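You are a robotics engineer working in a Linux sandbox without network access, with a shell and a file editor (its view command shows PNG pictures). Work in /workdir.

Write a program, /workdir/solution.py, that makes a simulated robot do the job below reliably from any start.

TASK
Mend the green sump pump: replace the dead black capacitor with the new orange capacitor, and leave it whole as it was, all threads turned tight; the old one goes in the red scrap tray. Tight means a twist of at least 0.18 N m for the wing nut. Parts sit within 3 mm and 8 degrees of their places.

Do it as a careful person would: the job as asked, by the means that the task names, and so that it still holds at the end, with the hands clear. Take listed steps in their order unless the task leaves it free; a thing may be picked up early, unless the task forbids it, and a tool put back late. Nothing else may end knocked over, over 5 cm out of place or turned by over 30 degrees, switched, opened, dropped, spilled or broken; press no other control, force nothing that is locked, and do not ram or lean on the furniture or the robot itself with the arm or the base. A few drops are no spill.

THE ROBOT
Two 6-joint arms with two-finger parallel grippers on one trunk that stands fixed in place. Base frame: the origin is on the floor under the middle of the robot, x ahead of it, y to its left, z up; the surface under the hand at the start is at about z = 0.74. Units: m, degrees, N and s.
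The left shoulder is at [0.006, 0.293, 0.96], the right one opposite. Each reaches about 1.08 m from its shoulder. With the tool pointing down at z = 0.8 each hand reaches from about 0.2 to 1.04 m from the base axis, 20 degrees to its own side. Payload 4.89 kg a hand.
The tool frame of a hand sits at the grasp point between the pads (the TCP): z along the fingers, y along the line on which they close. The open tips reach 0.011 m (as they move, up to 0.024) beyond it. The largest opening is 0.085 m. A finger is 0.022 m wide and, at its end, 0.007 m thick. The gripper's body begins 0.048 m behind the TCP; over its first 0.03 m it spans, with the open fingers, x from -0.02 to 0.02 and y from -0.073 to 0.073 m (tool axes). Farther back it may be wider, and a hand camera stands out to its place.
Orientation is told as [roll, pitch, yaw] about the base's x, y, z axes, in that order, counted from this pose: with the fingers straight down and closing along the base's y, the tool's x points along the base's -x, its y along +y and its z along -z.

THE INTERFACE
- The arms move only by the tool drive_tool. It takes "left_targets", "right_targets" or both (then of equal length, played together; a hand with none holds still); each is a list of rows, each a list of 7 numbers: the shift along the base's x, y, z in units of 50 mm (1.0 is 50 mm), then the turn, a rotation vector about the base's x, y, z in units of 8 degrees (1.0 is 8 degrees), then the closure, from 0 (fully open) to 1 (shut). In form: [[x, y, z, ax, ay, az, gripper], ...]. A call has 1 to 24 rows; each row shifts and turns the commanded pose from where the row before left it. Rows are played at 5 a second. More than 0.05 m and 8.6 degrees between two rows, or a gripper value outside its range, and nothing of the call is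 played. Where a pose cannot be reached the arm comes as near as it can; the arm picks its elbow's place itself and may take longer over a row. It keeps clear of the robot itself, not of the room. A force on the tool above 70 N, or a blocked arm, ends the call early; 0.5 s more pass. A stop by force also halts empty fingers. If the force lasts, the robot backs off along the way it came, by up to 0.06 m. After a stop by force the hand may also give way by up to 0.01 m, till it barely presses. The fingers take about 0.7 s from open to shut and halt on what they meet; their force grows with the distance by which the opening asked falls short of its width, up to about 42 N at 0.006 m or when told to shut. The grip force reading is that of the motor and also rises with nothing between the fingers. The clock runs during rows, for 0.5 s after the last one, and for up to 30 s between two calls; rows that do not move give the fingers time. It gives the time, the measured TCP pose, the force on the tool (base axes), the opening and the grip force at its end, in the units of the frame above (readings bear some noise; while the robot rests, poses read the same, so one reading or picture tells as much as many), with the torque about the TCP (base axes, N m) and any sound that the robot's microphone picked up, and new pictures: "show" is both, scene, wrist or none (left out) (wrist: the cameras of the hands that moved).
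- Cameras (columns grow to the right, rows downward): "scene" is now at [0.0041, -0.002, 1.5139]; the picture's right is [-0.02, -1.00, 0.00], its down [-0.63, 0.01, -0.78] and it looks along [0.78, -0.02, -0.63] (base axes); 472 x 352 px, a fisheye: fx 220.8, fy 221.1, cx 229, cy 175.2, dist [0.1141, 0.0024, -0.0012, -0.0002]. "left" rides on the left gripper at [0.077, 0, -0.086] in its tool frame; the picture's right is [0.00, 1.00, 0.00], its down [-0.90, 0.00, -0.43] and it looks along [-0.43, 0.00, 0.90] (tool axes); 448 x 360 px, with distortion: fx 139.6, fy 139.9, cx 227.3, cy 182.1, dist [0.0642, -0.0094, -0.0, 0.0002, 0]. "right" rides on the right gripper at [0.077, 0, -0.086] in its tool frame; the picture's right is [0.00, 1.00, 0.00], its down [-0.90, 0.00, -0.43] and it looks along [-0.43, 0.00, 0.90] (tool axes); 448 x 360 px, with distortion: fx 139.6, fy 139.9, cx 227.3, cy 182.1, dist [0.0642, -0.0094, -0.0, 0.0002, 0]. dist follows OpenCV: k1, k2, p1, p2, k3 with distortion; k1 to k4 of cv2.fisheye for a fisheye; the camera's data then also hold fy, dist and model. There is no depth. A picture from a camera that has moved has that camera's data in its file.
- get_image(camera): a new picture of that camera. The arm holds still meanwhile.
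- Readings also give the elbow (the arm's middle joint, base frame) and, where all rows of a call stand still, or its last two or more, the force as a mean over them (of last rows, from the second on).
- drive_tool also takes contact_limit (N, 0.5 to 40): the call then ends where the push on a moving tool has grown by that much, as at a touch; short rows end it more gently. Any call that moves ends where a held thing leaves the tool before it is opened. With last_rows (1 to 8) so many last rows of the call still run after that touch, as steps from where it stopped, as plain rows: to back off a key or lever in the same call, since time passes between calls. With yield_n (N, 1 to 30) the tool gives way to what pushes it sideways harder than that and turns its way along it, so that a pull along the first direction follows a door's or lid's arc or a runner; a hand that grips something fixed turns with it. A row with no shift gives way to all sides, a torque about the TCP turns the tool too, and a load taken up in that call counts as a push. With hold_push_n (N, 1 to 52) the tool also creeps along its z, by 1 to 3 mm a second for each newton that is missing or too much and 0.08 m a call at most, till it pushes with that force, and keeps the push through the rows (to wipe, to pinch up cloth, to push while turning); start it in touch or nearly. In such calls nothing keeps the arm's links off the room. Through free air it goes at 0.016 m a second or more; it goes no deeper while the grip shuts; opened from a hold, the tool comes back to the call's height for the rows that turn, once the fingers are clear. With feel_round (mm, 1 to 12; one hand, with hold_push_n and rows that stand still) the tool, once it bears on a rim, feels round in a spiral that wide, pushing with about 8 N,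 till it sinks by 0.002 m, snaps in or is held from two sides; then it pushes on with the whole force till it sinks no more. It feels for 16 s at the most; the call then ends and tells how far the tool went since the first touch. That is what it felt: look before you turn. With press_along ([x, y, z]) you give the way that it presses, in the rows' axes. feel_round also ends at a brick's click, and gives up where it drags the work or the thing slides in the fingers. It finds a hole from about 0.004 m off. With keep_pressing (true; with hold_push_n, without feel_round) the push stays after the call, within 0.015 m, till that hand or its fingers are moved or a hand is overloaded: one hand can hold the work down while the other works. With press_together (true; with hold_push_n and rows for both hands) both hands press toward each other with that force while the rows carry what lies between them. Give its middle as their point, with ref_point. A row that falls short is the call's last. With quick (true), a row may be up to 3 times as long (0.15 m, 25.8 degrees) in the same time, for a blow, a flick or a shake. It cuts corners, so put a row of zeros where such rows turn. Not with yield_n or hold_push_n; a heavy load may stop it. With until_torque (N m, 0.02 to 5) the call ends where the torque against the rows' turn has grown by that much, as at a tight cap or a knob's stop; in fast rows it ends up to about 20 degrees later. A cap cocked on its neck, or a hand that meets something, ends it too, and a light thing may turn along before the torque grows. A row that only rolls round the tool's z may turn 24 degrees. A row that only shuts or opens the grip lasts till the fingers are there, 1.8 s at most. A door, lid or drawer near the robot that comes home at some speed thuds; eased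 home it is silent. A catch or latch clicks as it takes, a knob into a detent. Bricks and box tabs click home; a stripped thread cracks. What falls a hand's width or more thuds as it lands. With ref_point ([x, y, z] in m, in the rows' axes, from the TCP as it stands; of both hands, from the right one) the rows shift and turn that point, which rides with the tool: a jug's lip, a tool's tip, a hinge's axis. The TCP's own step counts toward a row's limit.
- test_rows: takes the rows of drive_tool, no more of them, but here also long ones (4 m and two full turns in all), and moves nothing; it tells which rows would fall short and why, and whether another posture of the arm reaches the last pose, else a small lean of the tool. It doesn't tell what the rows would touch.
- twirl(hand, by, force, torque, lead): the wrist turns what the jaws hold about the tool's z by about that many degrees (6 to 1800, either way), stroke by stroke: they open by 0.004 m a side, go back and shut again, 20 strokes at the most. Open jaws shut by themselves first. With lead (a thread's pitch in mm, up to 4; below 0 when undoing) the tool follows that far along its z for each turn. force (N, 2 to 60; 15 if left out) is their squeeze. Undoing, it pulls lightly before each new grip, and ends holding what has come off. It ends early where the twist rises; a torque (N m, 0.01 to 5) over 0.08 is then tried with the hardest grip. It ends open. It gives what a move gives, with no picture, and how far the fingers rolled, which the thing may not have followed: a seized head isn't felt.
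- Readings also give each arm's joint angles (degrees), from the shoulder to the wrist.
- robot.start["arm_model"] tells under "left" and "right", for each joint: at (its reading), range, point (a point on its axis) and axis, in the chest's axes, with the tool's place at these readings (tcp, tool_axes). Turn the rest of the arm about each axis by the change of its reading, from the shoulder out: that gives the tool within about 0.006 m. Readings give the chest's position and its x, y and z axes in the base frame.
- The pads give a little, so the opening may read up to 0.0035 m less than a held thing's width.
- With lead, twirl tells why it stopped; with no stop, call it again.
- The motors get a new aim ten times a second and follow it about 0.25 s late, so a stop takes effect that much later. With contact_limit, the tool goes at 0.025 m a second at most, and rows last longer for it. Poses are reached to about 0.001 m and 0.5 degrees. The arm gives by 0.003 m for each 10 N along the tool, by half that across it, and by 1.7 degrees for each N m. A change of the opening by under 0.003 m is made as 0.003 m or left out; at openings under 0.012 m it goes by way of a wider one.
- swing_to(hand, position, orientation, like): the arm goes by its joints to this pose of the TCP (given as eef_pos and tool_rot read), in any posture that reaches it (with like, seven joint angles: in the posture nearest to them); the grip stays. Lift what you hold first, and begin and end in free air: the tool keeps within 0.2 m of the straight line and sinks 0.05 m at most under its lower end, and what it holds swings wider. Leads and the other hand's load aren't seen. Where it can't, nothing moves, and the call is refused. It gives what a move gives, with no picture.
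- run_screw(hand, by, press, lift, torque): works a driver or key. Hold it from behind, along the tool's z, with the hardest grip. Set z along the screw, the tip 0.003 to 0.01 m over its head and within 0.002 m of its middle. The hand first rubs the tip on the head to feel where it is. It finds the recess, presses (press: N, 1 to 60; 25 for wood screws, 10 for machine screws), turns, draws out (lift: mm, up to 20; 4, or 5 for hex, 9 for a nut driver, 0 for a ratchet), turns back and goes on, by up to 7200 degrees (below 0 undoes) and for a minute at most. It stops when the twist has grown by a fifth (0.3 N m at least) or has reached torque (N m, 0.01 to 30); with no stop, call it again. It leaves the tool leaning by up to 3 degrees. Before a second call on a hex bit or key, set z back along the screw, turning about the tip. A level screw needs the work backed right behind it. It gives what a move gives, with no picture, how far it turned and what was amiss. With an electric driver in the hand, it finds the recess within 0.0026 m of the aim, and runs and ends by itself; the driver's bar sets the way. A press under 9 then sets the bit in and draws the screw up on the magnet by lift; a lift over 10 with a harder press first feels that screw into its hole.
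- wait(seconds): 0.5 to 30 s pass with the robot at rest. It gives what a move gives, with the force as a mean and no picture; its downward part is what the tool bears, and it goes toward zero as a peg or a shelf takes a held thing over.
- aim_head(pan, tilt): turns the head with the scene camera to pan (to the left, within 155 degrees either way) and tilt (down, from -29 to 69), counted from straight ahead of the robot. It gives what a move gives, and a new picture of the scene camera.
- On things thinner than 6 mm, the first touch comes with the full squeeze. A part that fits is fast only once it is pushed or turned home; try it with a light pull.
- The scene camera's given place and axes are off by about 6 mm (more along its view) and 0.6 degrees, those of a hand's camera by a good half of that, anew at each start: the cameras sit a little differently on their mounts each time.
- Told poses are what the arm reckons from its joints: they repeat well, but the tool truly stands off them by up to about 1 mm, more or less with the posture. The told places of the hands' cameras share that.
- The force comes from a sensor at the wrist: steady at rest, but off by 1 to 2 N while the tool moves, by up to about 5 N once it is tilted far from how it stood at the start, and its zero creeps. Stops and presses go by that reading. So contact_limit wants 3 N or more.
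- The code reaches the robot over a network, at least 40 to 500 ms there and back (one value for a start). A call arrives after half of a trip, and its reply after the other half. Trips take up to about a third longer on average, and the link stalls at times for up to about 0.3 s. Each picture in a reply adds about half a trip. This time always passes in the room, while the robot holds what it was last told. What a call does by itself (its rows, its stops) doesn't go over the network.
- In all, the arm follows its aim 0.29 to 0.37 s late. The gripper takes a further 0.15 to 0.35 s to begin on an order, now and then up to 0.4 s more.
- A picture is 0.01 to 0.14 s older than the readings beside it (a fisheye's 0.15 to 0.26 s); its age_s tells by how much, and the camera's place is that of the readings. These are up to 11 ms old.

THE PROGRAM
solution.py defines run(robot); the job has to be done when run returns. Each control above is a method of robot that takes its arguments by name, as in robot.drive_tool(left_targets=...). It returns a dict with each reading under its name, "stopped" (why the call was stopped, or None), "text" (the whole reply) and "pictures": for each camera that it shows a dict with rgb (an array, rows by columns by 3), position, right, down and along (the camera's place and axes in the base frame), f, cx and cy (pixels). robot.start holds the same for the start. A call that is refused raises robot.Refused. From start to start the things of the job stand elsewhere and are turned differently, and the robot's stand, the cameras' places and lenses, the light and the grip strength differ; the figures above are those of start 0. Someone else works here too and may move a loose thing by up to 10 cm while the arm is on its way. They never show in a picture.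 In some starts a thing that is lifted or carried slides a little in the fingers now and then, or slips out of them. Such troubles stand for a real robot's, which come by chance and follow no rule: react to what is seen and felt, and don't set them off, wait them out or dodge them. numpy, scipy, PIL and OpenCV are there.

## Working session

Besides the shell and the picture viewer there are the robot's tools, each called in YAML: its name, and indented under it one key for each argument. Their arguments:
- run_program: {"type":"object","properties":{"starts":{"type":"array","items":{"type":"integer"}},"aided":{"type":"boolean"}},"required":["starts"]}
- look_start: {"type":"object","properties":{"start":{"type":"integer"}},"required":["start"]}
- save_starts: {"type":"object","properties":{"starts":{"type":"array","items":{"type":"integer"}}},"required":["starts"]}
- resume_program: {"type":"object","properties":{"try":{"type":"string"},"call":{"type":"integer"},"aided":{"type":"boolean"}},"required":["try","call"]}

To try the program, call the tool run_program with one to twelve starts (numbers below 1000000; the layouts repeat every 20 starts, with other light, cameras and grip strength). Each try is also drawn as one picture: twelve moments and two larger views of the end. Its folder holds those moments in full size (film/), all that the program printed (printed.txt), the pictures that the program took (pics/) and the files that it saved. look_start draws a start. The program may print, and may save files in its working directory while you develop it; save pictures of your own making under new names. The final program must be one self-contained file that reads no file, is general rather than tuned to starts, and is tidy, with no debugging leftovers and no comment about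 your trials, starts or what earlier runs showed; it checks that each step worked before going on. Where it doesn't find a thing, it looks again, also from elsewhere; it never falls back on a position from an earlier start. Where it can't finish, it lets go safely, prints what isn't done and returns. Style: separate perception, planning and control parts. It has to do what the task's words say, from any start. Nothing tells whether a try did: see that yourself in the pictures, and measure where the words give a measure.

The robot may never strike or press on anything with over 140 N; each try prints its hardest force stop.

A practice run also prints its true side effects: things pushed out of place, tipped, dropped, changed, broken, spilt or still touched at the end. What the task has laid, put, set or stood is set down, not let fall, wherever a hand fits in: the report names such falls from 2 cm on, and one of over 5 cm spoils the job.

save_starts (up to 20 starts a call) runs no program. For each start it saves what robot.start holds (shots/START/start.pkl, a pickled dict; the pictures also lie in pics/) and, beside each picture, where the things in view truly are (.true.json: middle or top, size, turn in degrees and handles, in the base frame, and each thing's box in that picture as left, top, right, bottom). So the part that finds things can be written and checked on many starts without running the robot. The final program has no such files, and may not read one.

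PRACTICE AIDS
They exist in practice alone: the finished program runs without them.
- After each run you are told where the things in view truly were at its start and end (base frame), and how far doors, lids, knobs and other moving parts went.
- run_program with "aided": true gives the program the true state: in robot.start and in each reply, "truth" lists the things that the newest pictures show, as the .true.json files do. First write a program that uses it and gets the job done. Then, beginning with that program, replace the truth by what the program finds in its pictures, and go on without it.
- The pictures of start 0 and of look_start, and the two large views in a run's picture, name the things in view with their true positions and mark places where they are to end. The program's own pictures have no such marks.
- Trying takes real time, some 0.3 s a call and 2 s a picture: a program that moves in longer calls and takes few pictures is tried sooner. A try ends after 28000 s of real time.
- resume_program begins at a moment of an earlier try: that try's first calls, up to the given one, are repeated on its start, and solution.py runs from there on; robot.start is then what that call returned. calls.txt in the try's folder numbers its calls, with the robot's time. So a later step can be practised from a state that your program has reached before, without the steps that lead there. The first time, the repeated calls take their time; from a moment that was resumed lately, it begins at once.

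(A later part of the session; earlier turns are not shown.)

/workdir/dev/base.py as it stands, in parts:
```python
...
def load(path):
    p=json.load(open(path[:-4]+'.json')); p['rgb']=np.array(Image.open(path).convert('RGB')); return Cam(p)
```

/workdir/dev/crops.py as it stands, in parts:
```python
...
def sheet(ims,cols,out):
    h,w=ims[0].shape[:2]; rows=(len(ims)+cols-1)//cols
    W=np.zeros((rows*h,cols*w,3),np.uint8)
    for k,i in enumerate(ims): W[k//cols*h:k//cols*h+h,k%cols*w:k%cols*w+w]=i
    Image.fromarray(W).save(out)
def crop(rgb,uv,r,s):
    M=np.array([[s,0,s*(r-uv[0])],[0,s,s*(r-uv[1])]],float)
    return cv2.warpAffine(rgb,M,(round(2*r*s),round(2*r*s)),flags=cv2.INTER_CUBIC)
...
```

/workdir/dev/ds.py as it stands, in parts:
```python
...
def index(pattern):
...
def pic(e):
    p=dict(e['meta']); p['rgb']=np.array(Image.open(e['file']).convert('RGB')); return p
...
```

```bash
cd /workdir; cat src/e_job.py dev/stub.py dev/dbg.py
```

```text
# ======================================================================================
# Control: the steps of the job
# ======================================================================================

FORK_GAP = 0.008          # jaws this far apart drive the wings and leave the nut free to climb
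FORK_TIPS = 0.0135
FORK_SLACK = 12.0
FORK_OPEN = 0.040
SEARCH = [(0.0, 0.0)] + [tuple(radius * unit(angle + turn)[:2]) for radius, angles, turn in
                         ((0.0009, (0, 180, 90, 270), 0), (0.0013, (0, 180, 90, 270), 45),
                          (0.0021, range(0, 360, 45), 0)) for angle in angles]


@dataclass
class Load:
    """A part in the fingers: where its foot is in the tool's frame, and how it looked when taken."""
    part: Part
    offset: np.ndarray
    turn: float
    view: 'View'
    axes: np.ndarray
    tcp: np.ndarray


class Job:
    def __init__(self, robot):
        self.robot = robot
        self.arms = {side: Arm(robot, side) for side in ARM_AXIS}
        self.bench = self.main = self.busy = self.load = None
        self.nuts = [Part(NUT, fitted=True) for _ in range(3)]
        self.cover, self.bar, self.cap, self.old = (Part(kind, fitted=True) for kind in (COVER, BAR, CAP, OLD))
        self.new, self.tray = Part(NEW), Part(TRAY)
        self.views = []

    def steps(self):
        """The job, in the order of the pump's leaflet."""
        steps = [('find the pump', self.survey)]
        steps += [(f'take off wing nut {k + 1}', lambda nut=nut: self.persist(self.remove, nut)) for k, nut in enumerate(self.nuts)]
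        steps += [(f'take off the {part.kind.name}', lambda part=part: self.persist(self.remove, part))
                  for part in (self.cover, self.bar, self.cap)]
        steps += [('put the dead capacitor in the tray', self.scrap)]
        steps += [(f'fit the {part.kind.name}', lambda part=part: self.persist(self.refit, part))
                  for part in (self.new, self.cap, self.bar, self.cover)]
        steps += [(f'fit and tighten wing nut {k + 1}', lambda nut=nut: self.persist(self.refit, nut))
                  for k, nut in enumerate(self.nuts)]
        return steps + [('check that the dead capacitor is in the tray', self.scrap)]

    # ---------------------------------------------------------------- moving about

    def use(self, side):
        """Gives that arm, once the other one is out of its way."""
        if self.busy not in (None, side):
            self.rest(self.arms[self.busy])
        self.busy = side
        return self.arms[side]

    def rest(self, arm):
        self.travel(arm, REST[arm.side], 0.0, (0.0, 0.0))

    def travel(self, arm, tcp, yaw, lean, opening=None):
        """Moves to a pose by way of a height that clears everything between."""
        part = self.load.part if self.load else None
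        hang = max(0.03, self.load.offset[2]) if self.load else 0.03
        step, roll_step = (0.03, 14.0) if self.load else (0.045, 23.5)
        yaw = arm.legal_yaw(yaw, tcp)
        top = self.bench.cruise_height(arm.aim, tcp, hang, part) if self.bench else tcp[2]
        start_axes, goal_axes = tool_axes(arm.yaw, arm.lean), tool_axes(yaw, lean)
        for point in column(arm.side, arm.aim, start_axes, top)[1:]:
            arm.to(point, step)
        descent = column(arm.side, tcp, goal_axes, top)[::-1]
        middles = [heading(arm.side, point) for point in (arm.aim, tcp)]
        arm.roll(float(np.clip(yaw, max(middles) - ROLL_RANGE, min(middles) + ROLL_RANGE)), roll_step)
        if opening is not None:
            arm.jaws(opening)
        arm.pause().to(descent[0], step, lean=lean).roll(yaw, roll_step).pause()
        for point in descent[1:]:
            arm.to(point, step)
        self.expect_free(arm, arm.pause().play())
        if np.linalg.norm(arm.pos - tcp) > 0.002:
            self.expect_free(arm, arm.to(tcp, 0.02, yaw, lean).pause().play())
            if np.linalg.norm(arm.pos - tcp) > 0.004:
                raise Mishap('the arm fell short of its goal')

    def expect_free(self, arm, stop):
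        if self.load and (stop == 'empty' or not arm.holds(self.load.part.kind)):
            raise Mishap(f'the {self.load.part.kind.name} left the fingers')
        if stop and stop != 'empty':
            raise Mishap('the hand met something on its way')

    def lower(self, arm, tcp, limit, beyond=0.0, careful=()):
        """Goes down to tcp, and so far beyond it, till it touches. Tells whether it touched."""
        fine = [tcp[2] + height for height in careful]
        bottom = tcp[2] - beyond
        arm.to(np.append(tcp[:2], arm.aim[2]))
        while arm.aim[2] > bottom + 1e-6:
            near = any(-0.004 < arm.aim[2] - z < 0.008 for z in fine)
            arm.to(np.append(tcp[:2], max(bottom, arm.aim[2] - (0.0012 if near else 0.004))))
        stop = arm.pause().play(contact_limit=limit)
        if stop != 'touch':
            self.expect_free(arm, stop)
        return stop == 'touch'

    # ---------------------------------------------------------------- looking

    def survey(self):
        """Finds the pump, and what stands around it."""
        for arm in self.arms.values():
            self.rest(arm)
        rough = None
        for pan, tilt in ((0, 48), (30, 48), (-30, 48), (0, 30), (0, 65)):
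            view = View(self.robot.aim_head(pan=pan, tilt=tilt)['pictures']['scene'])
            self.views.append(view)
            rough = find_pump(view)
            if rough is not None:
                break
        if rough is None:
            raise Failure('the pump was not found')
        self.bench = Bench(rough, 0.0)
        arm = self.use(working_side(self.bench))
        above = rough + np.array([0.0, 0.0, 0.31])
        self.travel(arm, within_reach(arm.side, above, tool_axes(0.0)), 0.0, (0.0, 0.0), FULL_OPENING)
        view = arm.look()
        self.views.append(view)
        self.bench = bench = Bench(*pump_pose(view, rough))
        self.main = working_side(bench)
        bench.parts = [*self.nuts, self.cover, self.bar, self.cap, self.old, self.new, self.tray]
        self.set_homes()
        for part in (self.new, self.tray):
            for view in self.views:
                seen = find_part(view, part.kind, bench.centre, 0.5)
                if seen:
                    part.pos, part.yaw = seen
        for nut in self.nuts:
            self.measure_nut(nut)
        studs = np.array([nut.pos for nut in self.nuts])
        bench.centre = np.append(studs.mean(axis=0)[:2], TABLE)
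        bench.yaw += np.mean([wrap(bearing(stud - bench.centre) - 120 * k - bench.yaw) for k, stud in enumerate(studs)])
        self.set_homes()
        for nut, stud in zip(self.nuts, studs):
            nut.pos, nut.home = stud, np.append(stud[:2], TABLE + NUT.seat)

    def set_homes(self):
        bench = self.bench
        for k, nut in enumerate(self.nuts):
            nut.home, nut.pos = bench.stud(k, NUT.seat), bench.stud(k, NUT_TIGHT)
        for part in (self.cover, self.bar, self.cap, self.old, self.new):
            part.home = bench.on_pump(0, 0, part.kind.seat)
            if part.fitted:
                part.pos, part.yaw = part.home, bench.yaw + 90

    def stud_grasp(self, nut):
        for pitch in np.arange(0.0, 18.1, 1.5):
            for yaw in sorted(self.bench.yaws(nut, True), key=lambda yaw: abs(wrap(yaw - heading(self.main, nut.home)))):
                grasp = Grasp(self.main, yaw, pitch)
                if self.bench.rate(grasp, nut, nut.home, True) is not None:
                    return grasp
        raise Failure('a wing nut is out of reach')

    def measure_nut(self, nut):
        self.measure(self.use(self.main), nut, self.stud_grasp(nut))

    def hover(self, part, grasp):
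        """TCP from which the hand looks at a part."""
        tcp = grasp.tcp(part.kind, part.pos, part.kind.height + 0.02)
        return within_reach(grasp.side, tcp, grasp.axes)

    def measure(self, arm, part, grasp):
        """Looks at a part from two opposite sides, so that the camera's own offset cancels."""
        tcp = self.hover(part, grasp)
        last = arm.legal_yaw(grasp.yaw, tcp)
        first = arm.legal_yaw(last + 180, tcp)
        cylinders = self.bench.cylinders(part)
        roomy = part.fitted or all(self.bench.clearance(tcp, tool_axes(yaw, grasp.lean), part.kind.opening, cylinders)
                                   > 0.008 for yaw in np.linspace(first, last, 13))
        self.travel(arm, tcp, first if roomy else last, grasp.lean, part.kind.opening)
        sightings = []
        for yaw in ([first, last] if roomy else [last]):
            if sightings:
                arm.roll(yaw).pause(2).play()
            seen = find_part(arm.look(), part.kind, part.pos, 0.012 if part.fitted else 0.15)
            if seen is None:
                raise Mishap(f'the {part.kind.name} is not where it was')
            moved = flat_distance(seen[0], part.pos) > 0.012
            part.pos, part.yaw = seen
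            if moved:
                return False
            sightings.append((*seen, arm.axes))
        if roomy:
            part.pos, part.yaw, shift = merge_sightings(sightings, part.kind)
            arm.camera_shift = arm.camera_shift + shift
        return True

    # ---------------------------------------------------------------- handling parts

    def grip(self, arm, part, grasp):
        """Lowers the open jaws around a part and shuts them on it."""
        kind = part.kind
        tcp = grasp.tcp(kind, part.pos)
        arm.to(np.append(tcp[:2], arm.aim[2]), yaw=arm.legal_yaw(grasp.yaw, tcp), lean=grasp.lean).play()
        if self.lower(arm, tcp, 5.0):
            raise Mishap(f'the fingers met something above the {kind.name}')
        arm.jaws(kind.squeeze).pause(2).play(loaded=True)
        if not arm.holds(kind):
            raise Mishap(f'the fingers did not close on the {kind.name}')
        offset = arm.axes.T @ (part.pos - arm.pos) * (1, 0, 1)
        turn = 0.0 if kind is not COVER else 180.0 * round(wrap(part.yaw - arm.yaw) / 180)
        self.load = Load(part, offset, turn, arm.look(), arm.axes, arm.pos)

    def lift(self, arm):
        """Draws the held part straight up, clear of where it sat."""
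        part = self.load.part
        start = arm.aim
        arm.to(start + UP * min(0.012, part.kind.entry + 0.006), 0.003)
        arm.to(start + UP * (part.kind.draw if part.fitted else 0.03), 0.012)
        part.fitted = False
        self.expect_free(arm, arm.play())

    def carry(self, arm, foot, grasp, height):
        """Brings the held part that high over a place. Gives the TCP at which it would stand there."""
        tcp = foot - grasp.axes @ self.load.offset
        self.travel(arm, tcp + UP * height, grasp.yaw, grasp.lean)
        return tcp

    def release(self, arm):
        """Opens the jaws and draws them up off the part."""
        load, self.load = self.load, None
        part = load.part
        part.pos, part.yaw = arm.pos + arm.axes @ load.offset, wrap(arm.yaw + load.turn)
        arm.jaws(part.kind.opening).pause().play()
        arm.to(arm.aim + UP * (part.kind.height - part.kind.tips + 0.02), 0.012).pause().play()

    def set_down(self, arm, foot, grasp):
        tcp = self.carry(arm, foot, grasp, 0.03)
        arm.look()
        part = self.load.part
        if not self.lower(arm, tcp, 6.0 if part.kind is COVER else 3.5, beyond=0.012, careful=[0.0]):
            raise Mishap(f'the {part.kind.name} found nothing to stand on')
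        self.release(arm)
        part.pos = np.append(part.pos[:2], foot[2])
        seen = find_part(arm.look(), part.kind, part.pos, 0.02)
        if seen is None:
            raise Mishap(f'the {part.kind.name} does not stand where it was set down')
        part.pos, part.yaw = seen

    def feel_in(self, arm, tcp):
        """Lowers the held part into its seat, and feels around for the way in if it bears on a rim."""
        kind = self.load.part.kind
        tolerance = 0.004 if kind is BAR else 0.0025
        free_force = arm.force
        for nudge in SEARCH:
            goal = tcp + (*nudge, 0.0)
            for _ in range(4):
                limit = 6.0 if kind is COVER else 4.0
                self.lower(arm, goal, limit, beyond=0.005, careful=[kind.entry, 0.0])
                height = arm.pos[2] - tcp[2]
                if height < tolerance:
                    return
                push = (arm.force - free_force)[:2]
                if np.linalg.norm(push) < 1.0:
                    break
                goal = np.append(arm.pos[:2] + push / np.linalg.norm(push) * 0.0007, tcp[2])
            self.expect_free(arm, arm.to(np.append(arm.aim[:2], tcp[2] + kind.entry + 0.003), 0.004).play())
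        raise Mishap(f'the {kind.name} did not go in')

    def take(self, part, goal, into_pump, sides, max_pitch=12.0):
        """Measures a part, grips and lifts it. Gives the arm, and the grasp to have at the goal."""
        for _ in range(5):
            plans = [self.bench.plan_transfer(side, part, goal, into_pump, max_pitch) for side in sides]
            if not any(plans):
                return None
            _, grasp, _ = min(filter(None, plans), key=lambda plan: plan[0])
            arm = self.use(grasp.side)
            if not self.measure(arm, part, grasp):
                continue
            plan = self.bench.plan_transfer(arm.side, part, goal, into_pump, max_pitch)
            if plan and abs(wrap(plan[1].yaw - grasp.yaw)) < 20:
                self.grip(arm, part, plan[1])
                self.lift(arm)
                return arm, plan[2]
        raise Mishap(f'the {part.kind.name} did not keep still')

    def park(self, part, sides, next_sides):
        place = self.bench.parking_place(part, {*sides, *next_sides})
        taken = None if place is None else self.take(part, place, False, sides, 12.0 if part.fitted else 24.0)
        if not taken:
            raise Failure(f'no way was found to move the {part.kind.name}')
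        self.set_down(taken[0], place, taken[1])

    # ---------------------------------------------------------------- wing nuts

    def fork(self, arm, nut, grasp, turns_out):
        """Brings the open jaws to the height of the wings of a nut that is so many turns out."""
        foot = np.append(nut.home[:2], TABLE + NUT_TIGHT + PITCH * np.clip(turns_out, 0.0, STUD_TURNS - 1))
        return grasp.tcp(NUT, foot, FORK_TIPS)

    def stroke(self, arm, yaw, step=23.5, torque=None):
        """Rolls to this yaw with the wings between the jaws. Tells whether a rising twist ended it."""
        options = {'until_torque': torque} if torque else {}
        for _ in range(4):
            stop = arm.jaws(FORK_GAP).roll(yaw, step).pause().play(loaded=True, contact_limit=12.0, **options)
            if stop == 'twist':
                return True
            if stop is None:
                break
            if stop != 'empty':
                raise Mishap('the hand met something at a wing nut')
        return False

    def wind_back(self, arm, tcp, yaw, lean, opening=FORK_OPEN):
        """Opens the jaws and rolls them round the standing nut."""
        self.expect_free(arm, arm.jaws(opening).roll(yaw).to(tcp, lean=lean).play())

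    def unscrew(self, nut):
        """Turns a wing nut off its thread, and lifts it off the stud."""
        arm, grasp = self.use(self.main), self.stud_grasp(nut)
        middle = heading(arm.side, nut.home)
        low, high = middle - ROLL_RANGE, middle + ROLL_RANGE
        wings = nut.yaw + 90
        self.travel(arm, self.hover(nut, grasp), low + (wings - low) % 180, grasp.lean, FORK_OPEN)
        arm.look()
        if self.lower(arm, self.fork(arm, nut, grasp, nut.turns), 5.0):
            raise Mishap('the fingers met something above a wing nut')
        wings = arm.yaw
        if nut.turns == 0:
            self.stroke(arm, arm.yaw + 35, 7.0)
        for extra in range(6):
            to_go = max(0.0, (STUD_TURNS - 0.3 + extra / 2 - nut.turns) * 360)
            to_go += (grasp.yaw + 90 - wings - to_go) % 180
            while to_go > 1:
                if wings > high - FORK_SLACK - 1:
                    wings -= 360
                    self.wind_back(arm, self.fork(arm, nut, grasp, nut.turns + 0.5), low, grasp.lean)
                end = max(low, min(high, wings + to_go + FORK_SLACK))
                if self.stroke(arm, end, torque=0.25):
                    raise Mishap('a wing nut jams')
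                turned, wings = end - FORK_SLACK - wings, end - FORK_SLACK
                to_go -= turned
                nut.turns += turned / 360
            yaw = arm.legal_yaw(grasp.yaw, nut.home)
            self.wind_back(arm, arm.aim, yaw, grasp.lean, NUT.opening)
            nut.pos = nut.home
            self.grip(arm, nut, grasp)
            stop = arm.to(arm.aim + UP * 0.009, 0.002).play(contact_limit=7.0)
            if stop != 'touch':
                self.expect_free(arm, stop)
                self.lift(arm)
                return arm, grasp
            self.load = None
            wings = low + (wings - low) % 180
            arm.jaws(NUT.opening).to(self.fork(arm, nut, grasp, nut.turns), 0.01).roll(wings).play()
        raise Failure('a wing nut does not come off')

    def tighten(self, arm, nut, grasp):
        """Runs a nut that sits on its stud down the thread, and turns it till the twist is high enough."""
        middle = heading(arm.side, nut.home)
        low, high = middle - ROLL_RANGE, middle + ROLL_RANGE
        arm.to(self.fork(arm, nut, grasp, STUD_TURNS), 0.01).roll(high - (high - arm.yaw - 90) % 180).pause().play()
        zero = arm.twist
        turns, creep = 0.0, 0.0
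        while arm.twist - zero < TIGHT_TORQUE:
            if turns > STUD_TURNS + 4:
                raise Mishap('a wing nut turns without drawing tight')
            if arm.yaw < low + 1:
                back = 180.0 if creep > 0 else 2 * ROLL_RANGE
                self.wind_back(arm, self.fork(arm, nut, grasp, STUD_TURNS - 0.5 - turns), arm.yaw + back, grasp.lean)
                turns += (-back % 180) / 360
            before = arm.yaw
            if creep > 0 or arm.twist - zero > 0.1:
                self.stroke(arm, max(low, before - 5), 2.5)
                creep -= 5
            elif self.stroke(arm, low, 23.5 if turns < STUD_TURNS - 2 else 14.0, 0.12):
                creep = 60.0
            turns += (before - arm.yaw) / 360
        arm.jaws(FORK_OPEN).pause().play()
        nut.pos = np.append(nut.home[:2], TABLE + NUT_TIGHT)
        arm.to(self.hover(nut, grasp), 0.012).pause().play()
        arm.look()

    # ---------------------------------------------------------------- the steps

    def recover(self, part):
        arm = self.arms[self.busy]
        if self.load and arm.holds(part.kind):
            place = self.bench.parking_place(part, {self.main})
            part.fitted = False
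            arm.to(arm.aim + UP * 0.02, 0.01).play()
            self.set_down(arm, place, Grasp(arm.side, arm.yaw, arm.lean @ unit(arm.yaw)[:2]))
            return
        self.load = None
        arm.jaws(part.kind.opening).to(arm.aim + UP * 0.03, 0.01).pause(3).play()
        seen = find_part(arm.look(), part.kind, arm.pos, 0.07)
        if seen is None:
            raise Failure('lost')
        part.pos, part.yaw = seen
        part.fitted = part.pos[2] > TABLE + 0.1
        print('   found again', part.pos, part.fitted)

    def persist(self, step, part):
        for _ in range(5):
            try:
                return step(part)
            except Mishap as mishap:
                print(f'{mishap}; trying again', self.arms[self.busy].reply['t'])
                self.recover(part)
        raise Failure('too many mishaps')

    def remove(self, part):
        if not part.fitted:
            return
        if part.kind is NUT:
            place = self.bench.parking_place(part, {self.main})
            arm, grasp = self.unscrew(part)
            self.set_down(arm, place, grasp)
        else:
            self.park(part, [self.main], [self.main])

    def scrap(self):
        old, tray = self.old, self.tray
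        side = min(ARM_AXIS, key=lambda side: flat_distance(tray.pos, ARM_AXIS[side]))
        if not old.fitted:
            arm = self.use(side)
            tcp = within_reach(side, tray.pos + UP * 0.2, tool_axes(0.0))
            self.travel(arm, tcp, 0.0, (0.0, 0.0), FULL_OPENING)
            arm.look()
            return
        goal = tray.pos + UP * TRAY_FLOOR
        taken = self.take(old, goal, False, [self.main], 0.0)
        if not taken:
            self.park(old, [self.main], [side])
            taken = self.take(old, goal, False, [side], 24.0)
        arm, grasp = taken
        self.carry(arm, goal, grasp, 0.09)
        seen = find_part(arm.look(), TRAY, tray.pos, 0.15)
        tray.pos, tray.yaw = seen
        self.set_down(arm, tray.pos + UP * TRAY_FLOOR, grasp)

    def refit(self, part):
        pitch = 18.0 if part.kind is NUT else 0.0
        taken = self.take(part, part.home, True, [self.main], pitch)
        if not taken:
            side = min(ARM_AXIS, key=lambda side: flat_distance(part.pos, ARM_AXIS[side]))
            self.park(part, [side], [self.main])
            taken = self.take(part, part.home, True, [self.main], 18.0)
        arm, grasp = taken
        tcp = self.carry(arm, part.home, grasp, part.kind.entry + 0.012)
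        if has_slid(self.load, arm.look(), arm.pos, arm.axes):
            raise Mishap(f'the {part.kind.name} slid in the fingers')
        self.feel_in(arm, tcp)
        part.fitted = True
        if part.kind is NUT:
            self.load = None
            arm.jaws(NUT.opening).pause().play()
            self.tighten(arm, part, grasp)
            return
        self.release(arm)
        part.pos = part.home
        if part.kind is BAR:
            self.snap_bar(arm)
        arm.look()

    def snap_bar(self, arm):
        top = self.bar.home + UP * (BAR.height + fingertip_reach(0.0))
        arm.jaws(0.0).play()
        self.lower(arm, top, 4.0, beyond=0.004, careful=[0.002])
        for _ in range(8):
            arm.to(arm.aim - UP * 0.002, 0.001).pause().play(loaded=True)
            if arm.heard('snap') or arm.force[2] > 34:
                break
        arm.to(top + UP * 0.02, 0.006).play()
        arm.jaws(BAR.opening).pause().play()


def run(robot):
    job = Job(robot)
    steps = job.steps()
    for done, (name, step) in enumerate(steps):
        try:
            step()
        except (Mishap, Failure, robot.Refused) as trouble:
            print(f'Stopped: {trouble}. Not done: ' + '; '.join(name for name, _ in steps[done:]))
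            break
    else:
        job.rest(job.arms[job.busy])
        print('The pump is mended.')
# dev-only perception stub (truth)
LAST = {}
class View:
    def __init__(self, pic, shift=None):
        self.pic = pic; self.truth = LAST['truth']
NAMES = {'wing nut':'wing nut','cover':'cover','clamp bar':'bar','cushion cap':'cushion','dead capacitor':'black','new capacitor':'orange','scrap tray':'tray'}
def _things(view, kind):
    out=[]
    for t in view.truth:
        if NAMES[kind.name] in t['name']:
            if 'top' in t: p=np.array([*t['top'][:2],TABLE])
            elif kind is COVER: p=np.array([*t['handles'][0][:2],t['foot_top_z'][0]])
            else: p=np.array([*t['centre'][:2],t['foot_top_z'][0]])
            out.append((p,t['yaw']+(180 if kind is COVER else 90 if kind is NUT else 0),t.get('tilt',0)))
    return out
def find_part(view, kind, near, radius):
    c=[t for t in _things(view,kind) if flat_distance(t[0],near)<radius and t[2]<10]
    if not c:
        print('   not found',kind.name,near,_things(view,kind)); return None
    return min(c,key=lambda t:flat_distance(t[0],near))[:2]
def find_pump(view):
    c=_things(view,COVER)
    return np.array([*c[0][0][:2],TABLE]) if c else None
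def pump_pose(view, rough): return find_pump(view), 0.0
def merge_sightings(s, kind): return s[-1][0], s[-1][1], np.zeros(3)
def has_slid(load, view, pos, axes):
    c=_things(view,load.part.kind); e=pos+axes@load.offset
    if c:
        t=min(c,key=lambda t:np.linalg.norm(t[0]-e)); print('   in hand',load.part.kind.name,np.round((t[0]-e)*1000,1),t[2]) if np.abs(t[0]-e).max()>0.002 or t[2]>2 else 0
        return np.abs(t[0]-e).max()>0.0025 or t[2]>4
    return False


# ---------------- dev-only logging wrapper
import inspect, pickle, traceback, time
class Spy:
    def __init__(s, robot):
        s._r=robot; s.start=robot.start; s.Refused=robot.Refused; s.log=[]; s.n=0
        LAST['truth']=robot.start.get('truth',[])
    def __getattr__(s, name):
        f=getattr(s._r,name)
        def call(**kw):
            tags=[]; fr=inspect.currentframe().f_back; part=None
            while fr and fr.f_code.co_name not in ('run','_run'):
                tags.append(fr.f_code.co_name); p=fr.f_locals.get('part') or fr.f_locals.get('nut')
                if part is None and isinstance(p,Part): part=(p.kind.name,None if p.pos is None else p.pos.copy(),p.yaw,p.fitted)
                fr=fr.f_back
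            s.n+=1
            res=f(**kw)
            LAST['truth']=res.get('truth',[])
            e={k:v for k,v in res.items() if k!='pictures'}
            e['pics']={c:{k:v for k,v in p.items() if k!='rgb'} for c,p in (res.get('pictures') or {}).items()}
            e.update(n=s.n,fn=name,kw=kw,tags=tags[::-1],part=part)
            job=LAST.get('job')
            if job and job.load: e['load']=(job.load.part.kind.name,job.load.offset.copy())
            s.log.append(e)
            return res
        return call
_run=run
_init=Job.__init__
def _spy_init(self,robot):
    _init(self,robot); LAST['job']=self
Job.__init__=_spy_init
def run(robot):
    spy=Spy(robot); t0=time.process_time()
    try: _run(spy)
    except Exception: traceback.print_exc()
    finally:
        pickle.dump(spy.log,open('log.pkl','wb'))
        print('calls',spy.n,'t',max(e.get('t',0) for e in spy.log),'cpu',round(time.process_time()-t0,1))
```

```bash
cd /workdir; cat dev/ds.py dev/per.py dev/t2.py dev/t5.py dev/crops.py dev/show.py dev/slides.py; ls runs | tail -40; ls shots; ls runs/021_start25 runs/021_start25/pics | head -80
```

```text
import sys,glob,pickle,json,numpy as np,os
from PIL import Image
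def index(pattern):
    out=[]
    for d in sorted(glob.glob(f'/workdir/runs/{pattern}')):
        if not os.path.exists(d+'/log.pkl'): continue
        L=pickle.load(open(d+'/log.pkl','rb')); last={}
        files=[f for f in sorted(glob.glob(d+'/pics/*.png'),key=lambda f:int(os.path.basename(f).split('_')[0])) if not os.path.basename(f).startswith('000')]; k=-1
        for e in L:
            for c,p in e['pics'].items():
                k+=1; f=files[k] if k<len(files) else ''
                if f.endswith(c+'.png'):
                    out.append(dict(run=os.path.basename(d),n=e['n'],cam=c,file=f,meta=p,tag='/'.join(t for t in e['tags'] if t not in('look','<lambda>','persist')),part=e['part'],truth=e.get('truth',[]),load=e.get('load'),
                        pos=last.get(c+'_eef_pos'),rot=last.get(c+'_tool_rot'),width=last.get(c+'_width')))
            if 'left_eef_pos' in e: last=e
    return out
def pic(e):
    p=dict(e['meta']); p['rgb']=np.array(Image.open(e['file']).convert('RGB')); return p
if __name__=='__main__':
    from collections import Counter
    D=index(sys.argv[1])
    for k,v in sorted(Counter((e['tag'],e['part'] and (e['part'][0],e['part'][3])) for e in D).items(),key=str): print(v,k)
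import sys,time; sys.path.insert(0,'/workdir/dev')
from crops import *
from base import rpy2R
exec(open('/workdir/src/a_head.py').read()); exec(open('/workdir/src/b_perception.py').read())
KINDS={k.name:k for k in (NUT,COVER,BAR,CAP,OLD,NEW,TRAY)}
NAMES = {'wing nut':'wing nut','cover':'cover','clamp bar':'bar','cushion cap':'cushion','dead capacitor':'black','new capacitor':'orange','scrap tray':'tray'}
def things(truth, kind):
    out=[]
    for t in truth:
        if NAMES[kind.name] in t['name']:
            if 'top' in t: p=np.array([*t['top'][:2],TABLE])
            elif kind is COVER: p=np.array([*t['handles'][0][:2],t['foot_top_z'][0]])
            else: p=np.array([*t['centre'][:2],t['foot_top_z'][0]])
            out.append((p,t['yaw']+(180 if kind is COVER else 90 if kind is NUT else 0),t.get('tilt',0)))
    return out
def overlay(p,v,kind,s,r,size=180,text='',colour=None):
    uv=v.project(s.pos+attitude(s.yaw,s.tilt)@[0,0,kind.height/2]); sc=size/2/r
    base=p['rgb'] if colour is None else np.dstack([(v.colour(colour)*255).astype(np.uint8)]*3)
    im=crop(base,uv,r,sc)
    for n,piece in SHAPES[kind]:
        q=(v.project(s.pos+piece@attitude(s.yaw,s.tilt).T)-uv+r)*sc
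        cv2.polylines(im,[cv2.convexHull(np.rint(q*16).astype(np.int32))],True,(0,255,0),1,cv2.LINE_AA,4)
    cv2.putText(im,text,(2,12),0,0.4,(255,255,0),1)
    return im
from per import *
kind=KINDS[[k for k in KINDS if sys.argv[1] in k][0]]; fit=sys.argv[2]=='T'; r=int(sys.argv[3])
D=[e for e in index('02*')+index('018*') if e['tag'].endswith('measure') and e['part'] and e['part'][0]==kind.name and bool(e['part'][3])==fit]
pairs=[(a,b) for a,b in zip(D,D[1:]) if a['run']==b['run'] and b['n']-a['n']==2 and flat_distance(a['pos'],b['pos'])<0.003][::int(sys.argv[4]) if len(sys.argv)>4 else 1]
rows=[];t0=time.time();rec=[]
for a,b in pairs:
    ss=[]
    T=things(a['truth'],kind) or things(b['truth'],kind)
    if not T: continue
    tp,ty,_=min(T,key=lambda t:flat_distance(t[0],a['part'][1]))
    for e in (a,b):
        p=pic(e); v=View(p); S=sightings(v,kind,tp,ty,0.02)
        s=S[0] if S else Sighting(tp,ty); ss.append(s); rec.append((s.quality,e,s))
    err=((ss[0].pos+ss[1].pos)/2-tp)[:2]*1000
    b_=(rpy2R(a['rot']).T@(ss[0].pos-ss[1].pos)/2)[:2]*1000
    ye=[wrap(s.yaw-ty,kind.period) if kind.period else 0 for s in ss]
    rows.append((a['run'],a['n'],*err,*b_,*ye,ss[0].quality,ss[1].quality))
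    if 'v' in sys.argv: print(a['run'],a['n'],np.round(rows[-1][2:],2))
R=np.array([r_[2:] for r_ in rows])
ref=pickle.load(open('/workdir/tmp/rows_nutT.pkl','rb')) if sys.argv[1:3]!=['nut','T'] else rows
Q=np.array([np.array(r_[2:6])-np.mean([x[2:6] for x in ref if x[0]==r_[0]],0) for r_ in rows])
print('n',len(R),'vs nuts: mean',np.round(Q.mean(0),2),'std',np.round(Q.std(0),2),'max',np.round(np.abs(Q).max(0),1),'yaw std/max',np.round(R[:,4:6].std(),1),np.round(np.abs(R[:,4:6]).max(),1),'q',np.round(np.percentile(R[:,-2:],[0,10,50]),2))
if 0: print(len(R),'time/fit',round((time.time()-t0)/len(R)/2,3),'mean',np.round(R.mean(0),2),'std',np.round(R.std(0),2),'maxabs',np.round(np.abs(R).max(0),2),'minq',np.round(R[:,-2:].min(),2))
runs=np.array([r_[0] for r_ in rows]); C=np.vstack([R[runs==u]-R[runs==u].mean(0) for u in set(runs)])
pickle.dump(rows,open(f'/workdir/tmp/rows_{sys.argv[1]}{sys.argv[2]}.pkl','wb'))
rec.sort(key=lambda x:x[0]); ims=[]
sel=rec[:6]+rec[6::max(1,len(rec)//4)][:4]
for grp in (sel,):
  for col in (None,SHAPES[kind][-1][0]):
    for q,e,s in grp:
        p=pic(e); ims.append(overlay(p,View(p),kind,s,r,text=f"{e['run'][1:].replace('_start','.')}:{e['n']} {q:.2f}",colour=col))
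sheet(ims,10,f'/workdir/tmp/o_{sys.argv[1]}{sys.argv[2]}.png')
from per import *
D=[e for e in index('021*') if e['tag']=='survey']
ims=[]
for r in sys.argv[1:]:
    for e in [e for e in D if e['run'].endswith(r)]:
        p=pic(e); v=View(p); c=v.colour
        m=np.dstack([np.maximum(np.maximum(c('red'),c('orange')),c('brass')),np.maximum(np.maximum(c('green'),0.5*c('orange')),c('brass')),0.7*c('wood')])
        ims+=[cv2.resize(i,(448,336)) for i in (p['rgb'],(m*255).astype(np.uint8))]
sheet(ims,4,'/workdir/tmp/m1.png')
import sys; sys.path.insert(0,'/workdir/dev')
from ds import *
from base import Cam
import cv2
def sheet(ims,cols,out):
    h,w=ims[0].shape[:2]; rows=(len(ims)+cols-1)//cols
    W=np.zeros((rows*h,cols*w,3),np.uint8)
    for k,i in enumerate(ims): W[k//cols*h:k//cols*h+h,k%cols*w:k%cols*w+w]=i
    Image.fromarray(W).save(out)
def crop(rgb,uv,r,s):
    M=np.array([[s,0,s*(r-uv[0])],[0,s,s*(r-uv[1])]],float)
    return cv2.warpAffine(rgb,M,(round(2*r*s),round(2*r*s)),flags=cv2.INTER_CUBIC)
if __name__=='__main__':
    pat,tag,kind,fit,r,s,cols,step=sys.argv[1:9]
    D=[e for e in index(pat) if e['tag'].endswith(tag) and e['part'] and kind in e['part'][0] and str(bool(e['part'][3]))[0]==fit][::int(step)]
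    ims=[]
    for e in D[:int(sys.argv[9])]:
        p=pic(e); c=Cam(p); im=crop(p['rgb'],c.project(e['part'][1]+[0,0,0.01]),int(r),float(s))
        cv2.putText(im,e['run'].replace('_start','.')+f":{e['n']}",(2,12),0,0.4,(255,255,255),1); ims.append(im)
    sheet(ims,int(cols),'/workdir/tmp/m1.png'); print(len(D))
import sys,pickle,numpy as np,glob
def rd(run): return pickle.load(open(f'/workdir/runs/{run}/log.pkl','rb'))
def line(e,names=()):
    h='left' if 'left_targets' in e['kw'] or e['kw'].get('camera')=='left' else 'right'
    s=f"{e['n']:3d} {'/'.join(t for t in e['tags'] if t not in ('play','<lambda>'))[-34:]:34s}"
    if h+'_eef_pos' in e:
        f=lambda k,d=1,m=1:' '.join(f'{x*m:.{d}f}' for x in e[h+'_'+k])
        s+=f" {h[0]} t{e['t']:.0f} p[{f('eef_pos',1,1000)}] r[{f('tool_rot')}] F[{f('ft_force')}] T[{f('torque',2)}] w{e[h+'_width']*1000:.1f} g{e[h+'_finger_force']:.0f}"
        st=e['stopped'] or ''
        if st: s+=' STOP '+st.replace('stopped in row','r').replace('the force on the tool changed by as much as was asked','touch').split(';')[0][:50]
        s+=''.join(' '+l for l in e['text'].split('\n') if 'heard' in l or 'reach' in l)[:120]
    for t in e.get('truth',[]):
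        if any(n in t['name'] for n in names): s+=f" | {t['name'][-9:]} {t.get('centre',t.get('top'))} {t['yaw']} {t.get('tilt')}"
    return s
if __name__=='__main__':
    L=rd(sys.argv[1]); a,b=int(sys.argv[2]),int(sys.argv[3])
    for e in L:
        if a<=e['n']<=b: print(line(e,sys.argv[4:]))
import sys,glob,os,pickle,numpy as np
sys.path.insert(0,'/workdir/dev')
from base import rpy2R
NAMES = {'wing nut':'wing nut','cover':'cover','clamp bar':'bar','cushion cap':'cushion','dead capacitor':'black','new capacitor':'orange'}
for d in sorted(glob.glob('/workdir/runs/'+sys.argv[1])):
    L=pickle.load(open(d+'/log.pkl','rb')); ref=None; prev=None
    for e in L:
        if 'load' not in e: ref=None; continue
        h='left' if 'left_targets' in e['kw'] else 'right' if 'right_targets' in e['kw'] else None
        if not h: continue
        p=np.array(e[h+'_eef_pos']); R=rpy2R(e[h+'_tool_rot'])
        c=[t for t in e.get('truth',[]) if NAMES[e['load'][0]] in t['name'] and 'centre' in t]
        if not c: continue
        t=min(c,key=lambda t:np.linalg.norm(np.array(t['centre'])-p)); o=R.T@(np.array(t['centre'])-p)*1000
        if ref is None: ref=(o,t['tilt']); continue
        if np.abs(o-ref[0]).max()>1.9 or abs(t['tilt']-ref[1])>4:
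            print(os.path.basename(d),e['n'],f"t{e['t']:.0f}",'/'.join(x for x in e['tags'] if x not in('play','<lambda>','persist')),e['load'][0],np.round(o-ref[0],1),'tilt',ref[1],t['tilt'],'w',e[h+'_width'],'g',e[h+'_finger_force'],'z',round(p[2],3),(e['stopped'] or '')[-30:]); ref=(o,t['tilt'])
017_start11
017_start2
017_start3
017_start4
017_start5
017_start6
017_start7
017_start8
017_start9
018_start0
018_start1
018_start12
018_start17
018_start18
018_start19
018_start2
018_start5
018_start6
018_start9
019_start1
019_start12
019_start17
019_start18
019_start2
019_start6
020_start1
020_start12
020_start3
021_start20
021_start21
021_start22
021_start23
021_start24
021_start25
021_start27
021_start28
021_start29
021_start30
021_start31
021_start33
0
1
10
11
12
13
14
15
16
17
18
19
2
3
4
5
6
7
8
9
runs/021_start25:
calls.txt
film
film.png
log.pkl
pics
printed.txt
solution.py

runs/021_start25/pics:
000_left.json
000_left.png
000_right.json
000_right.png
000_scene.json
000_scene.png
004_scene.json
004_scene.png
006_left.json
006_left.png
009_left.json
009_left.png
011_left.json
011_left.png
014_left.json
014_left.png
016_left.json
016_left.png
019_left.json
019_left.png
021_left.json
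021_left.png
024_left.json
024_left.png
052_left.json
052_left.png
063_left.json
063_left.png
069_left.json
069_left.png
074_left.json
074_left.png
076_left.json
076_left.png
104_left.json
104_left.png
113_left.json
113_left.png
118_left.json
118_left.png
123_left.json
123_left.png
125_left.json
125_left.png
149_left.json
149_left.png
159_left.json
159_left.png
165_left.json
165_left.png
169_left.json
169_left.png
171_left.json
171_left.png
173_left.json
173_left.png
178_left.json
178_left.png
182_left.json
182_left.png
187_left.json
187_left.png
189_left.json
189_left.png
191_left.json
191_left.png
195_left.json
195_left.png
200_left.json
200_left.png
```

View /workdir/start0/pics/000_scene.png

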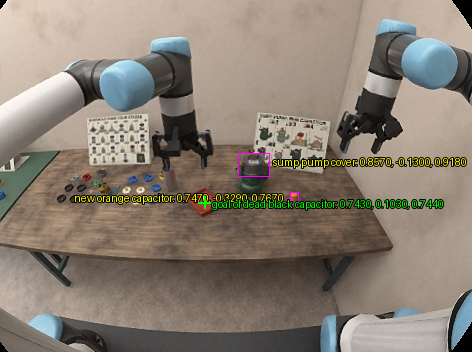

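View /workdir/runs/021_start25/film.png

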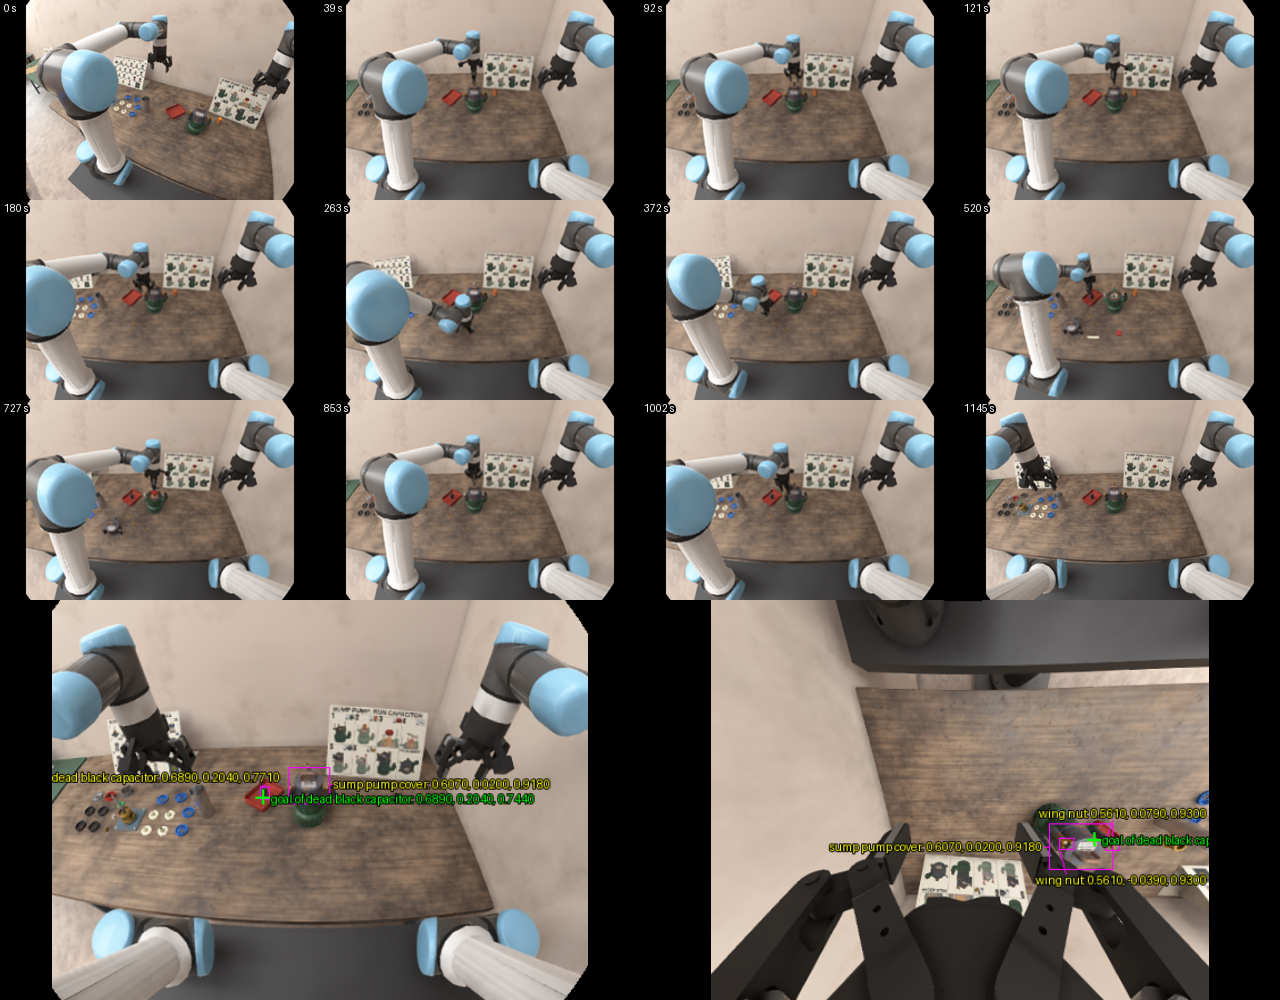

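```bash
cd /workdir; ls shots/0 shots/0/pics; cat shots/0/pics/*scene*.true.json | head -c 2500; echo; python3 - <<'E'
import json,glob,numpy as np
for s in range(20):
    T={}
    for f in glob.glob(f'shots/{s}/pics/*.true.json'):
        d=json.load(open(f)); d=d if isinstance(d,list) else d.get('things',d)
        for t in d: T[t['name']]=t
    def g(k):
        c=[t for n,t in T.items() if k in n]
        if not c: return None
        t=c[0]; return np.array((t.get('handles') or [None])[0] if k=='cover' else t.get('centre',t.get('top')))[:2], t['yaw']
    C=g('cover'); o=g('orange'); tr=g('tray')
    print(s, C and (C[0].round(3),C[1]), o and C and (o[0]-C[0]).round(3), tr and C and ((tr[0]-C[0]).round(3),tr[1]))
E
```

```text
shots/0:
pics
start.pkl

shots/0/pics:
000_left.json
000_left.png
000_left.true.json
000_right.json
000_right.png
000_right.true.json
000_scene.json
000_scene.png
000_scene.true.json
{"time_s": 0.0, "things": [{"name": "new orange capacitor", "centre": [0.747, -0.329, 0.767], "size": [0.03, 0.03, 0.055], "yaw": -178.0, "tilt": 0, "foot_top_z": [0.74, 0.795], "box": [290, 192, 298, 204]}, {"name": "sump pump cover", "centre": [0.857, -0.13, 0.918], "size": [0.137, 0.132, 0.092], "yaw": -90.0, "tilt": 0, "foot_top_z": [0.872, 0.964], "handles": [[0.845, -0.13, 0.956]], "box": [238, 153, 269, 176]}, {"name": "wing nut", "centre": [0.913, -0.13, 0.93], "size": [0.032, 0.015, 0.02], "yaw": -90.0, "tilt": 0, "foot_top_z": [0.92, 0.94]}, {"name": "wing nut", "centre": [0.811, -0.071, 0.93], "size": [0.032, 0.015, 0.02], "yaw": -90.0, "tilt": 0, "foot_top_z": [0.92, 0.94]}, {"name": "wing nut", "centre": [0.811, -0.189, 0.93], "size": [0.032, 0.015, 0.02], "yaw": -90.0, "tilt": 0, "foot_top_z": [0.92, 0.94]}, {"name": "red scrap tray", "top": [0.743,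 0.103, 0.744], "size": [0.104, 0.134], "yaw": -55.0}]}
0 (array([ 0.845, -0.13 ]), -90.0) [-0.098 -0.199] (array([-0.102,  0.233]), -55.0)
1 (array([0.795, 0.02 ]), -90.0) [-0.069 -0.171] (array([0.   , 0.253]), -68.0)
2 (array([0.695, 0.02 ]), -90.0) [0.118 0.011] (array([-0.057,  0.215]), -75.0)
3 (array([ 0.645, -0.08 ]), -90.0) [0.137 0.09 ] (array([-0.132,  0.198]), -59.0)
4 (array([ 0.745, -0.03 ]), -90.0) [-0.098 -0.082] (array([-0.081,  0.197]), -106.0)
5 (array([0.595, 0.02 ]), -90.0) [ 0.133 -0.169] (array([0.094, 0.184]), -125.0)
6 (array([0.645, 0.02 ]), -90.0) [0.164 0.031] (array([-0.047,  0.215]), -77.0)
7 (array([ 0.795, -0.08 ]), -90.0) [ 0.089 -0.147] (array([-0.043,  0.206]), -125.0)
8 (array([ 0.745, -0.03 ]), -90.0) [-0.127 -0.115] (array([-0.118,  0.231]), -95.0)
9 (array([0.745, 0.02 ]), -90.0) [-0.15  -0.107] (array([0.063, 0.181]), -85.0)
10 (array([ 0.645, -0.03 ]), -90.0) [0.187 0.008] (array([0.041, 0.204]), -66.0)
11 (array([0.645, 0.02 ]), -90.0) [ 0.094 -0.153] (array([0.088, 0.236]), -119.0)
12 (array([ 0.695, -0.08 ]), -90.0) [0.169 0.01 ] (array([-0.085,  0.169]), -89.0)
13 (array([ 0.695, -0.13 ]), -90.0) [0.133 0.077] (array([-0.102,  0.231]), -110.0)
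14 (array([ 0.745, -0.03 ]), -90.0) [-0.094 -0.196] (array([-0.127,  0.209]), -80.0)
15 (array([0.695, 0.02 ]), -90.0) [-0.101 -0.124] (array([-0.12 ,  0.182]), -96.0)
16 (array([0.745, 0.02 ]), -90.0) [-0.097 -0.147] (array([-0.093,  0.194]), -83.0)
17 (array([0.745, 0.02 ]), -90.0) [0.054 0.129] (array([0.002, 0.246]), -120.0)
18 (array([ 0.745, -0.03 ]), -90.0) [-0.115 -0.082] (array([0.055, 0.184]), -66.0)
19 (array([ 0.595, -0.08 ]), -90.0) [-0.103  0.071] (array([-0.078,  0.211]), -87.0)
```

```bash
cd /workdir; python3 dev/slides.py '0[12]*' | cut -c1-170 | tail -40; python3 dev/ds.py '021_start25' | cut -c1-120
```

```text
2 ('recover/set_down', ('cushion cap', False))
1 ('refit', ('clamp bar', False))
1 ('refit', ('clamp bar', True))
1 ('refit', ('cover', False))
1 ('refit', ('cover', True))
2 ('refit', ('cushion cap', False))
1 ('refit', ('cushion cap', True))
1 ('refit', ('new capacitor', False))
1 ('refit', ('new capacitor', True))
3 ('refit', ('wing nut', False))
1 ('refit/take/grip', ('clamp bar', False))
1 ('refit/take/grip', ('cover', False))
2 ('refit/take/grip', ('cushion cap', False))
1 ('refit/take/grip', ('new capacitor', False))
3 ('refit/take/grip', ('wing nut', False))
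2 ('refit/take/measure', ('clamp bar', False))
2 ('refit/take/measure', ('cover', False))
4 ('refit/take/measure', ('cushion cap', False))
2 ('refit/take/measure', ('new capacitor', False))
6 ('refit/take/measure', ('wing nut', False))
3 ('refit/tighten', ('wing nut', True))
2 ('remove/park/set_down', ('clamp bar', False))
2 ('remove/park/set_down', ('cover', False))
2 ('remove/park/set_down', ('cushion cap', False))
1 ('remove/park/take/grip', ('clamp bar', True))
1 ('remove/park/take/grip', ('cover', True))
1 ('remove/park/take/grip', ('cushion cap', True))
2 ('remove/park/take/measure', ('clamp bar', True))
2 ('remove/park/take/measure', ('cover', True))
2 ('remove/park/take/measure', ('cushion cap', True))
6 ('remove/set_down', ('wing nut', False))
3 ('remove/unscrew', ('wing nut', True))
6 ('remove/unscrew/grip', ('wing nut', True))
2 ('scrap', None)
1 ('scrap/set_down', ('dead capacitor', False))
1 ('scrap/set_down', None)
1 ('scrap/take/grip', ('dead capacitor', True))
2 ('scrap/take/measure', ('dead capacitor', True))
2 ('survey', None)
6 ('survey/measure_nut/measure', ('wing nut', True))Traceback (most recent call last):
  File "/workdir/dev/slides.py", line 6, in <module>
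    L=pickle.load(open(d+'/log.pkl','rb')); ref=None; prev=None
                  ~~~~^^^^^^^^^^^^^^^^^^^
FileNotFoundError: [Errno 2] No such file or directory: '/workdir/runs/010_start5/log.pkl'
```

```bash
cd /workdir; sed -i "s|^    L=pickle.load(open(d+'/log.pkl','rb')); ref=None|    if not os.path.exists(d+'/log.pkl'): continue\n    L=pickle.load(open(d+'/log.pkl','rb')); ref=None|" dev/slides.py; python3 dev/slides.py '0[12]*' | cut -c1-170 | tail -40; python3 - <<'E'
import sys; sys.path.insert(0,'/workdir/dev')
from crops import *
D=index('021_start25')
ims=[]
for kind in ('wing nut','new capacitor','cushion cap','clamp bar','cover'):
    a=[e for e in D if e['tag']=='refit/take/grip' and e['part'][0]==kind][0]
    b=[e for e in D if e['tag']=='refit' and e['part'][0]==kind and e['n']>a['n']][0]
    c=[e for e in D if e['n']>b['n'] and e['tag'] in('refit','refit/tighten')][0]
    for e in (a,b,c): ims.append(crop(pic(e)['rgb'],(227,205),75,2))
sheet([ims[i] for i in (0,3,6,9,12,1,4,7,10,13,2,5,8,11,14)],5,'/workdir/tmp/m1.png')
E
```

```text
017_start0 15 t31  new capacitor [ 0.7 -0.5  3. ] tilt 0 0 w 0.03 g 41.6 z 1.001 
017_start5 17 t38  new capacitor [-0.2  0.1  5.2] tilt 0 1 w 0.0293 g 35.8 z 1.0 
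017_start5 36 t77 carry/travel new capacitor [ 0.3 -0.3  1.9] tilt 0 0 w 0.0293 g 35.8 z 0.827 
017_start9 51 t106  new capacitor [ 0.2  0.3 12.2] tilt 0 2 w 0.0296 g 45.0 z 1.0 
018_start0 81 t228 remove/set_down/carry/travel wing nut [ 29.9  35.2 220.7] tilt 0 98 w 0.0 g 30.4 z 0.982 d pose is now the measured one
018_start5 178 t483 remove/park/set_down/carry/travel cushion cap [-0.3 -6.7 31.6] tilt 1 0 w 0.0281 g 0.0 z 0.794 d pose is now the measured one
021_start22 375 t949 refit/carry/travel wing nut [ 0.1  1.  -1.4] tilt 0 8 w 0.0312 g 29.2 z 0.97 
021_start25 247 t618 refit/feel_in/lower cushion cap [ 0.9 -0.2 -1.2] tilt 0 5 w 0.034 g 5.4 z 0.932 , as far along as the tool got
021_start25 257 t639 refit/feel_in/lower cushion cap [-0.   0.2 -1.9] tilt 5 3 w 0.034 g 5.1 z 0.93 , as far along as the tool got
021_start27 194 t489 refit/feel_in/lower new capacitor [-0.1 -0.1  2.4] tilt 0 0 w 0.0293 g 40.0 z 0.909 , as far along as the tool got
021_start27 274 t655 refit/feel_in/lower cushion cap [-0.2 -0.4 -0.8] tilt 0 5 w 0.0372 g 14.3 z 0.932 , as far along as the tool got
021_start28 144 t367 remove/park/set_down/carry/travel clamp bar [0.4 0.1 4.9] tilt 0 0 w 0.014 g 37.6 z 0.796 
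021_start28 255 t569 refit/feel_in/lower cover [-0.5 -0.7  6.5] tilt 0 0 w 0.0115 g 38.3 z 0.963 
021_start28 314 t760 refit/carry/travel cover [0.  0.3 2.2] tilt 0 0 w 0.0115 g 37.9 z 1.029 
021_start29 222 t546 refit/feel_in/lower cushion cap [-0.5  0.6 -1.1] tilt 0 5 w 0.0338 g 5.2 z 0.931 , as far along as the tool got
```

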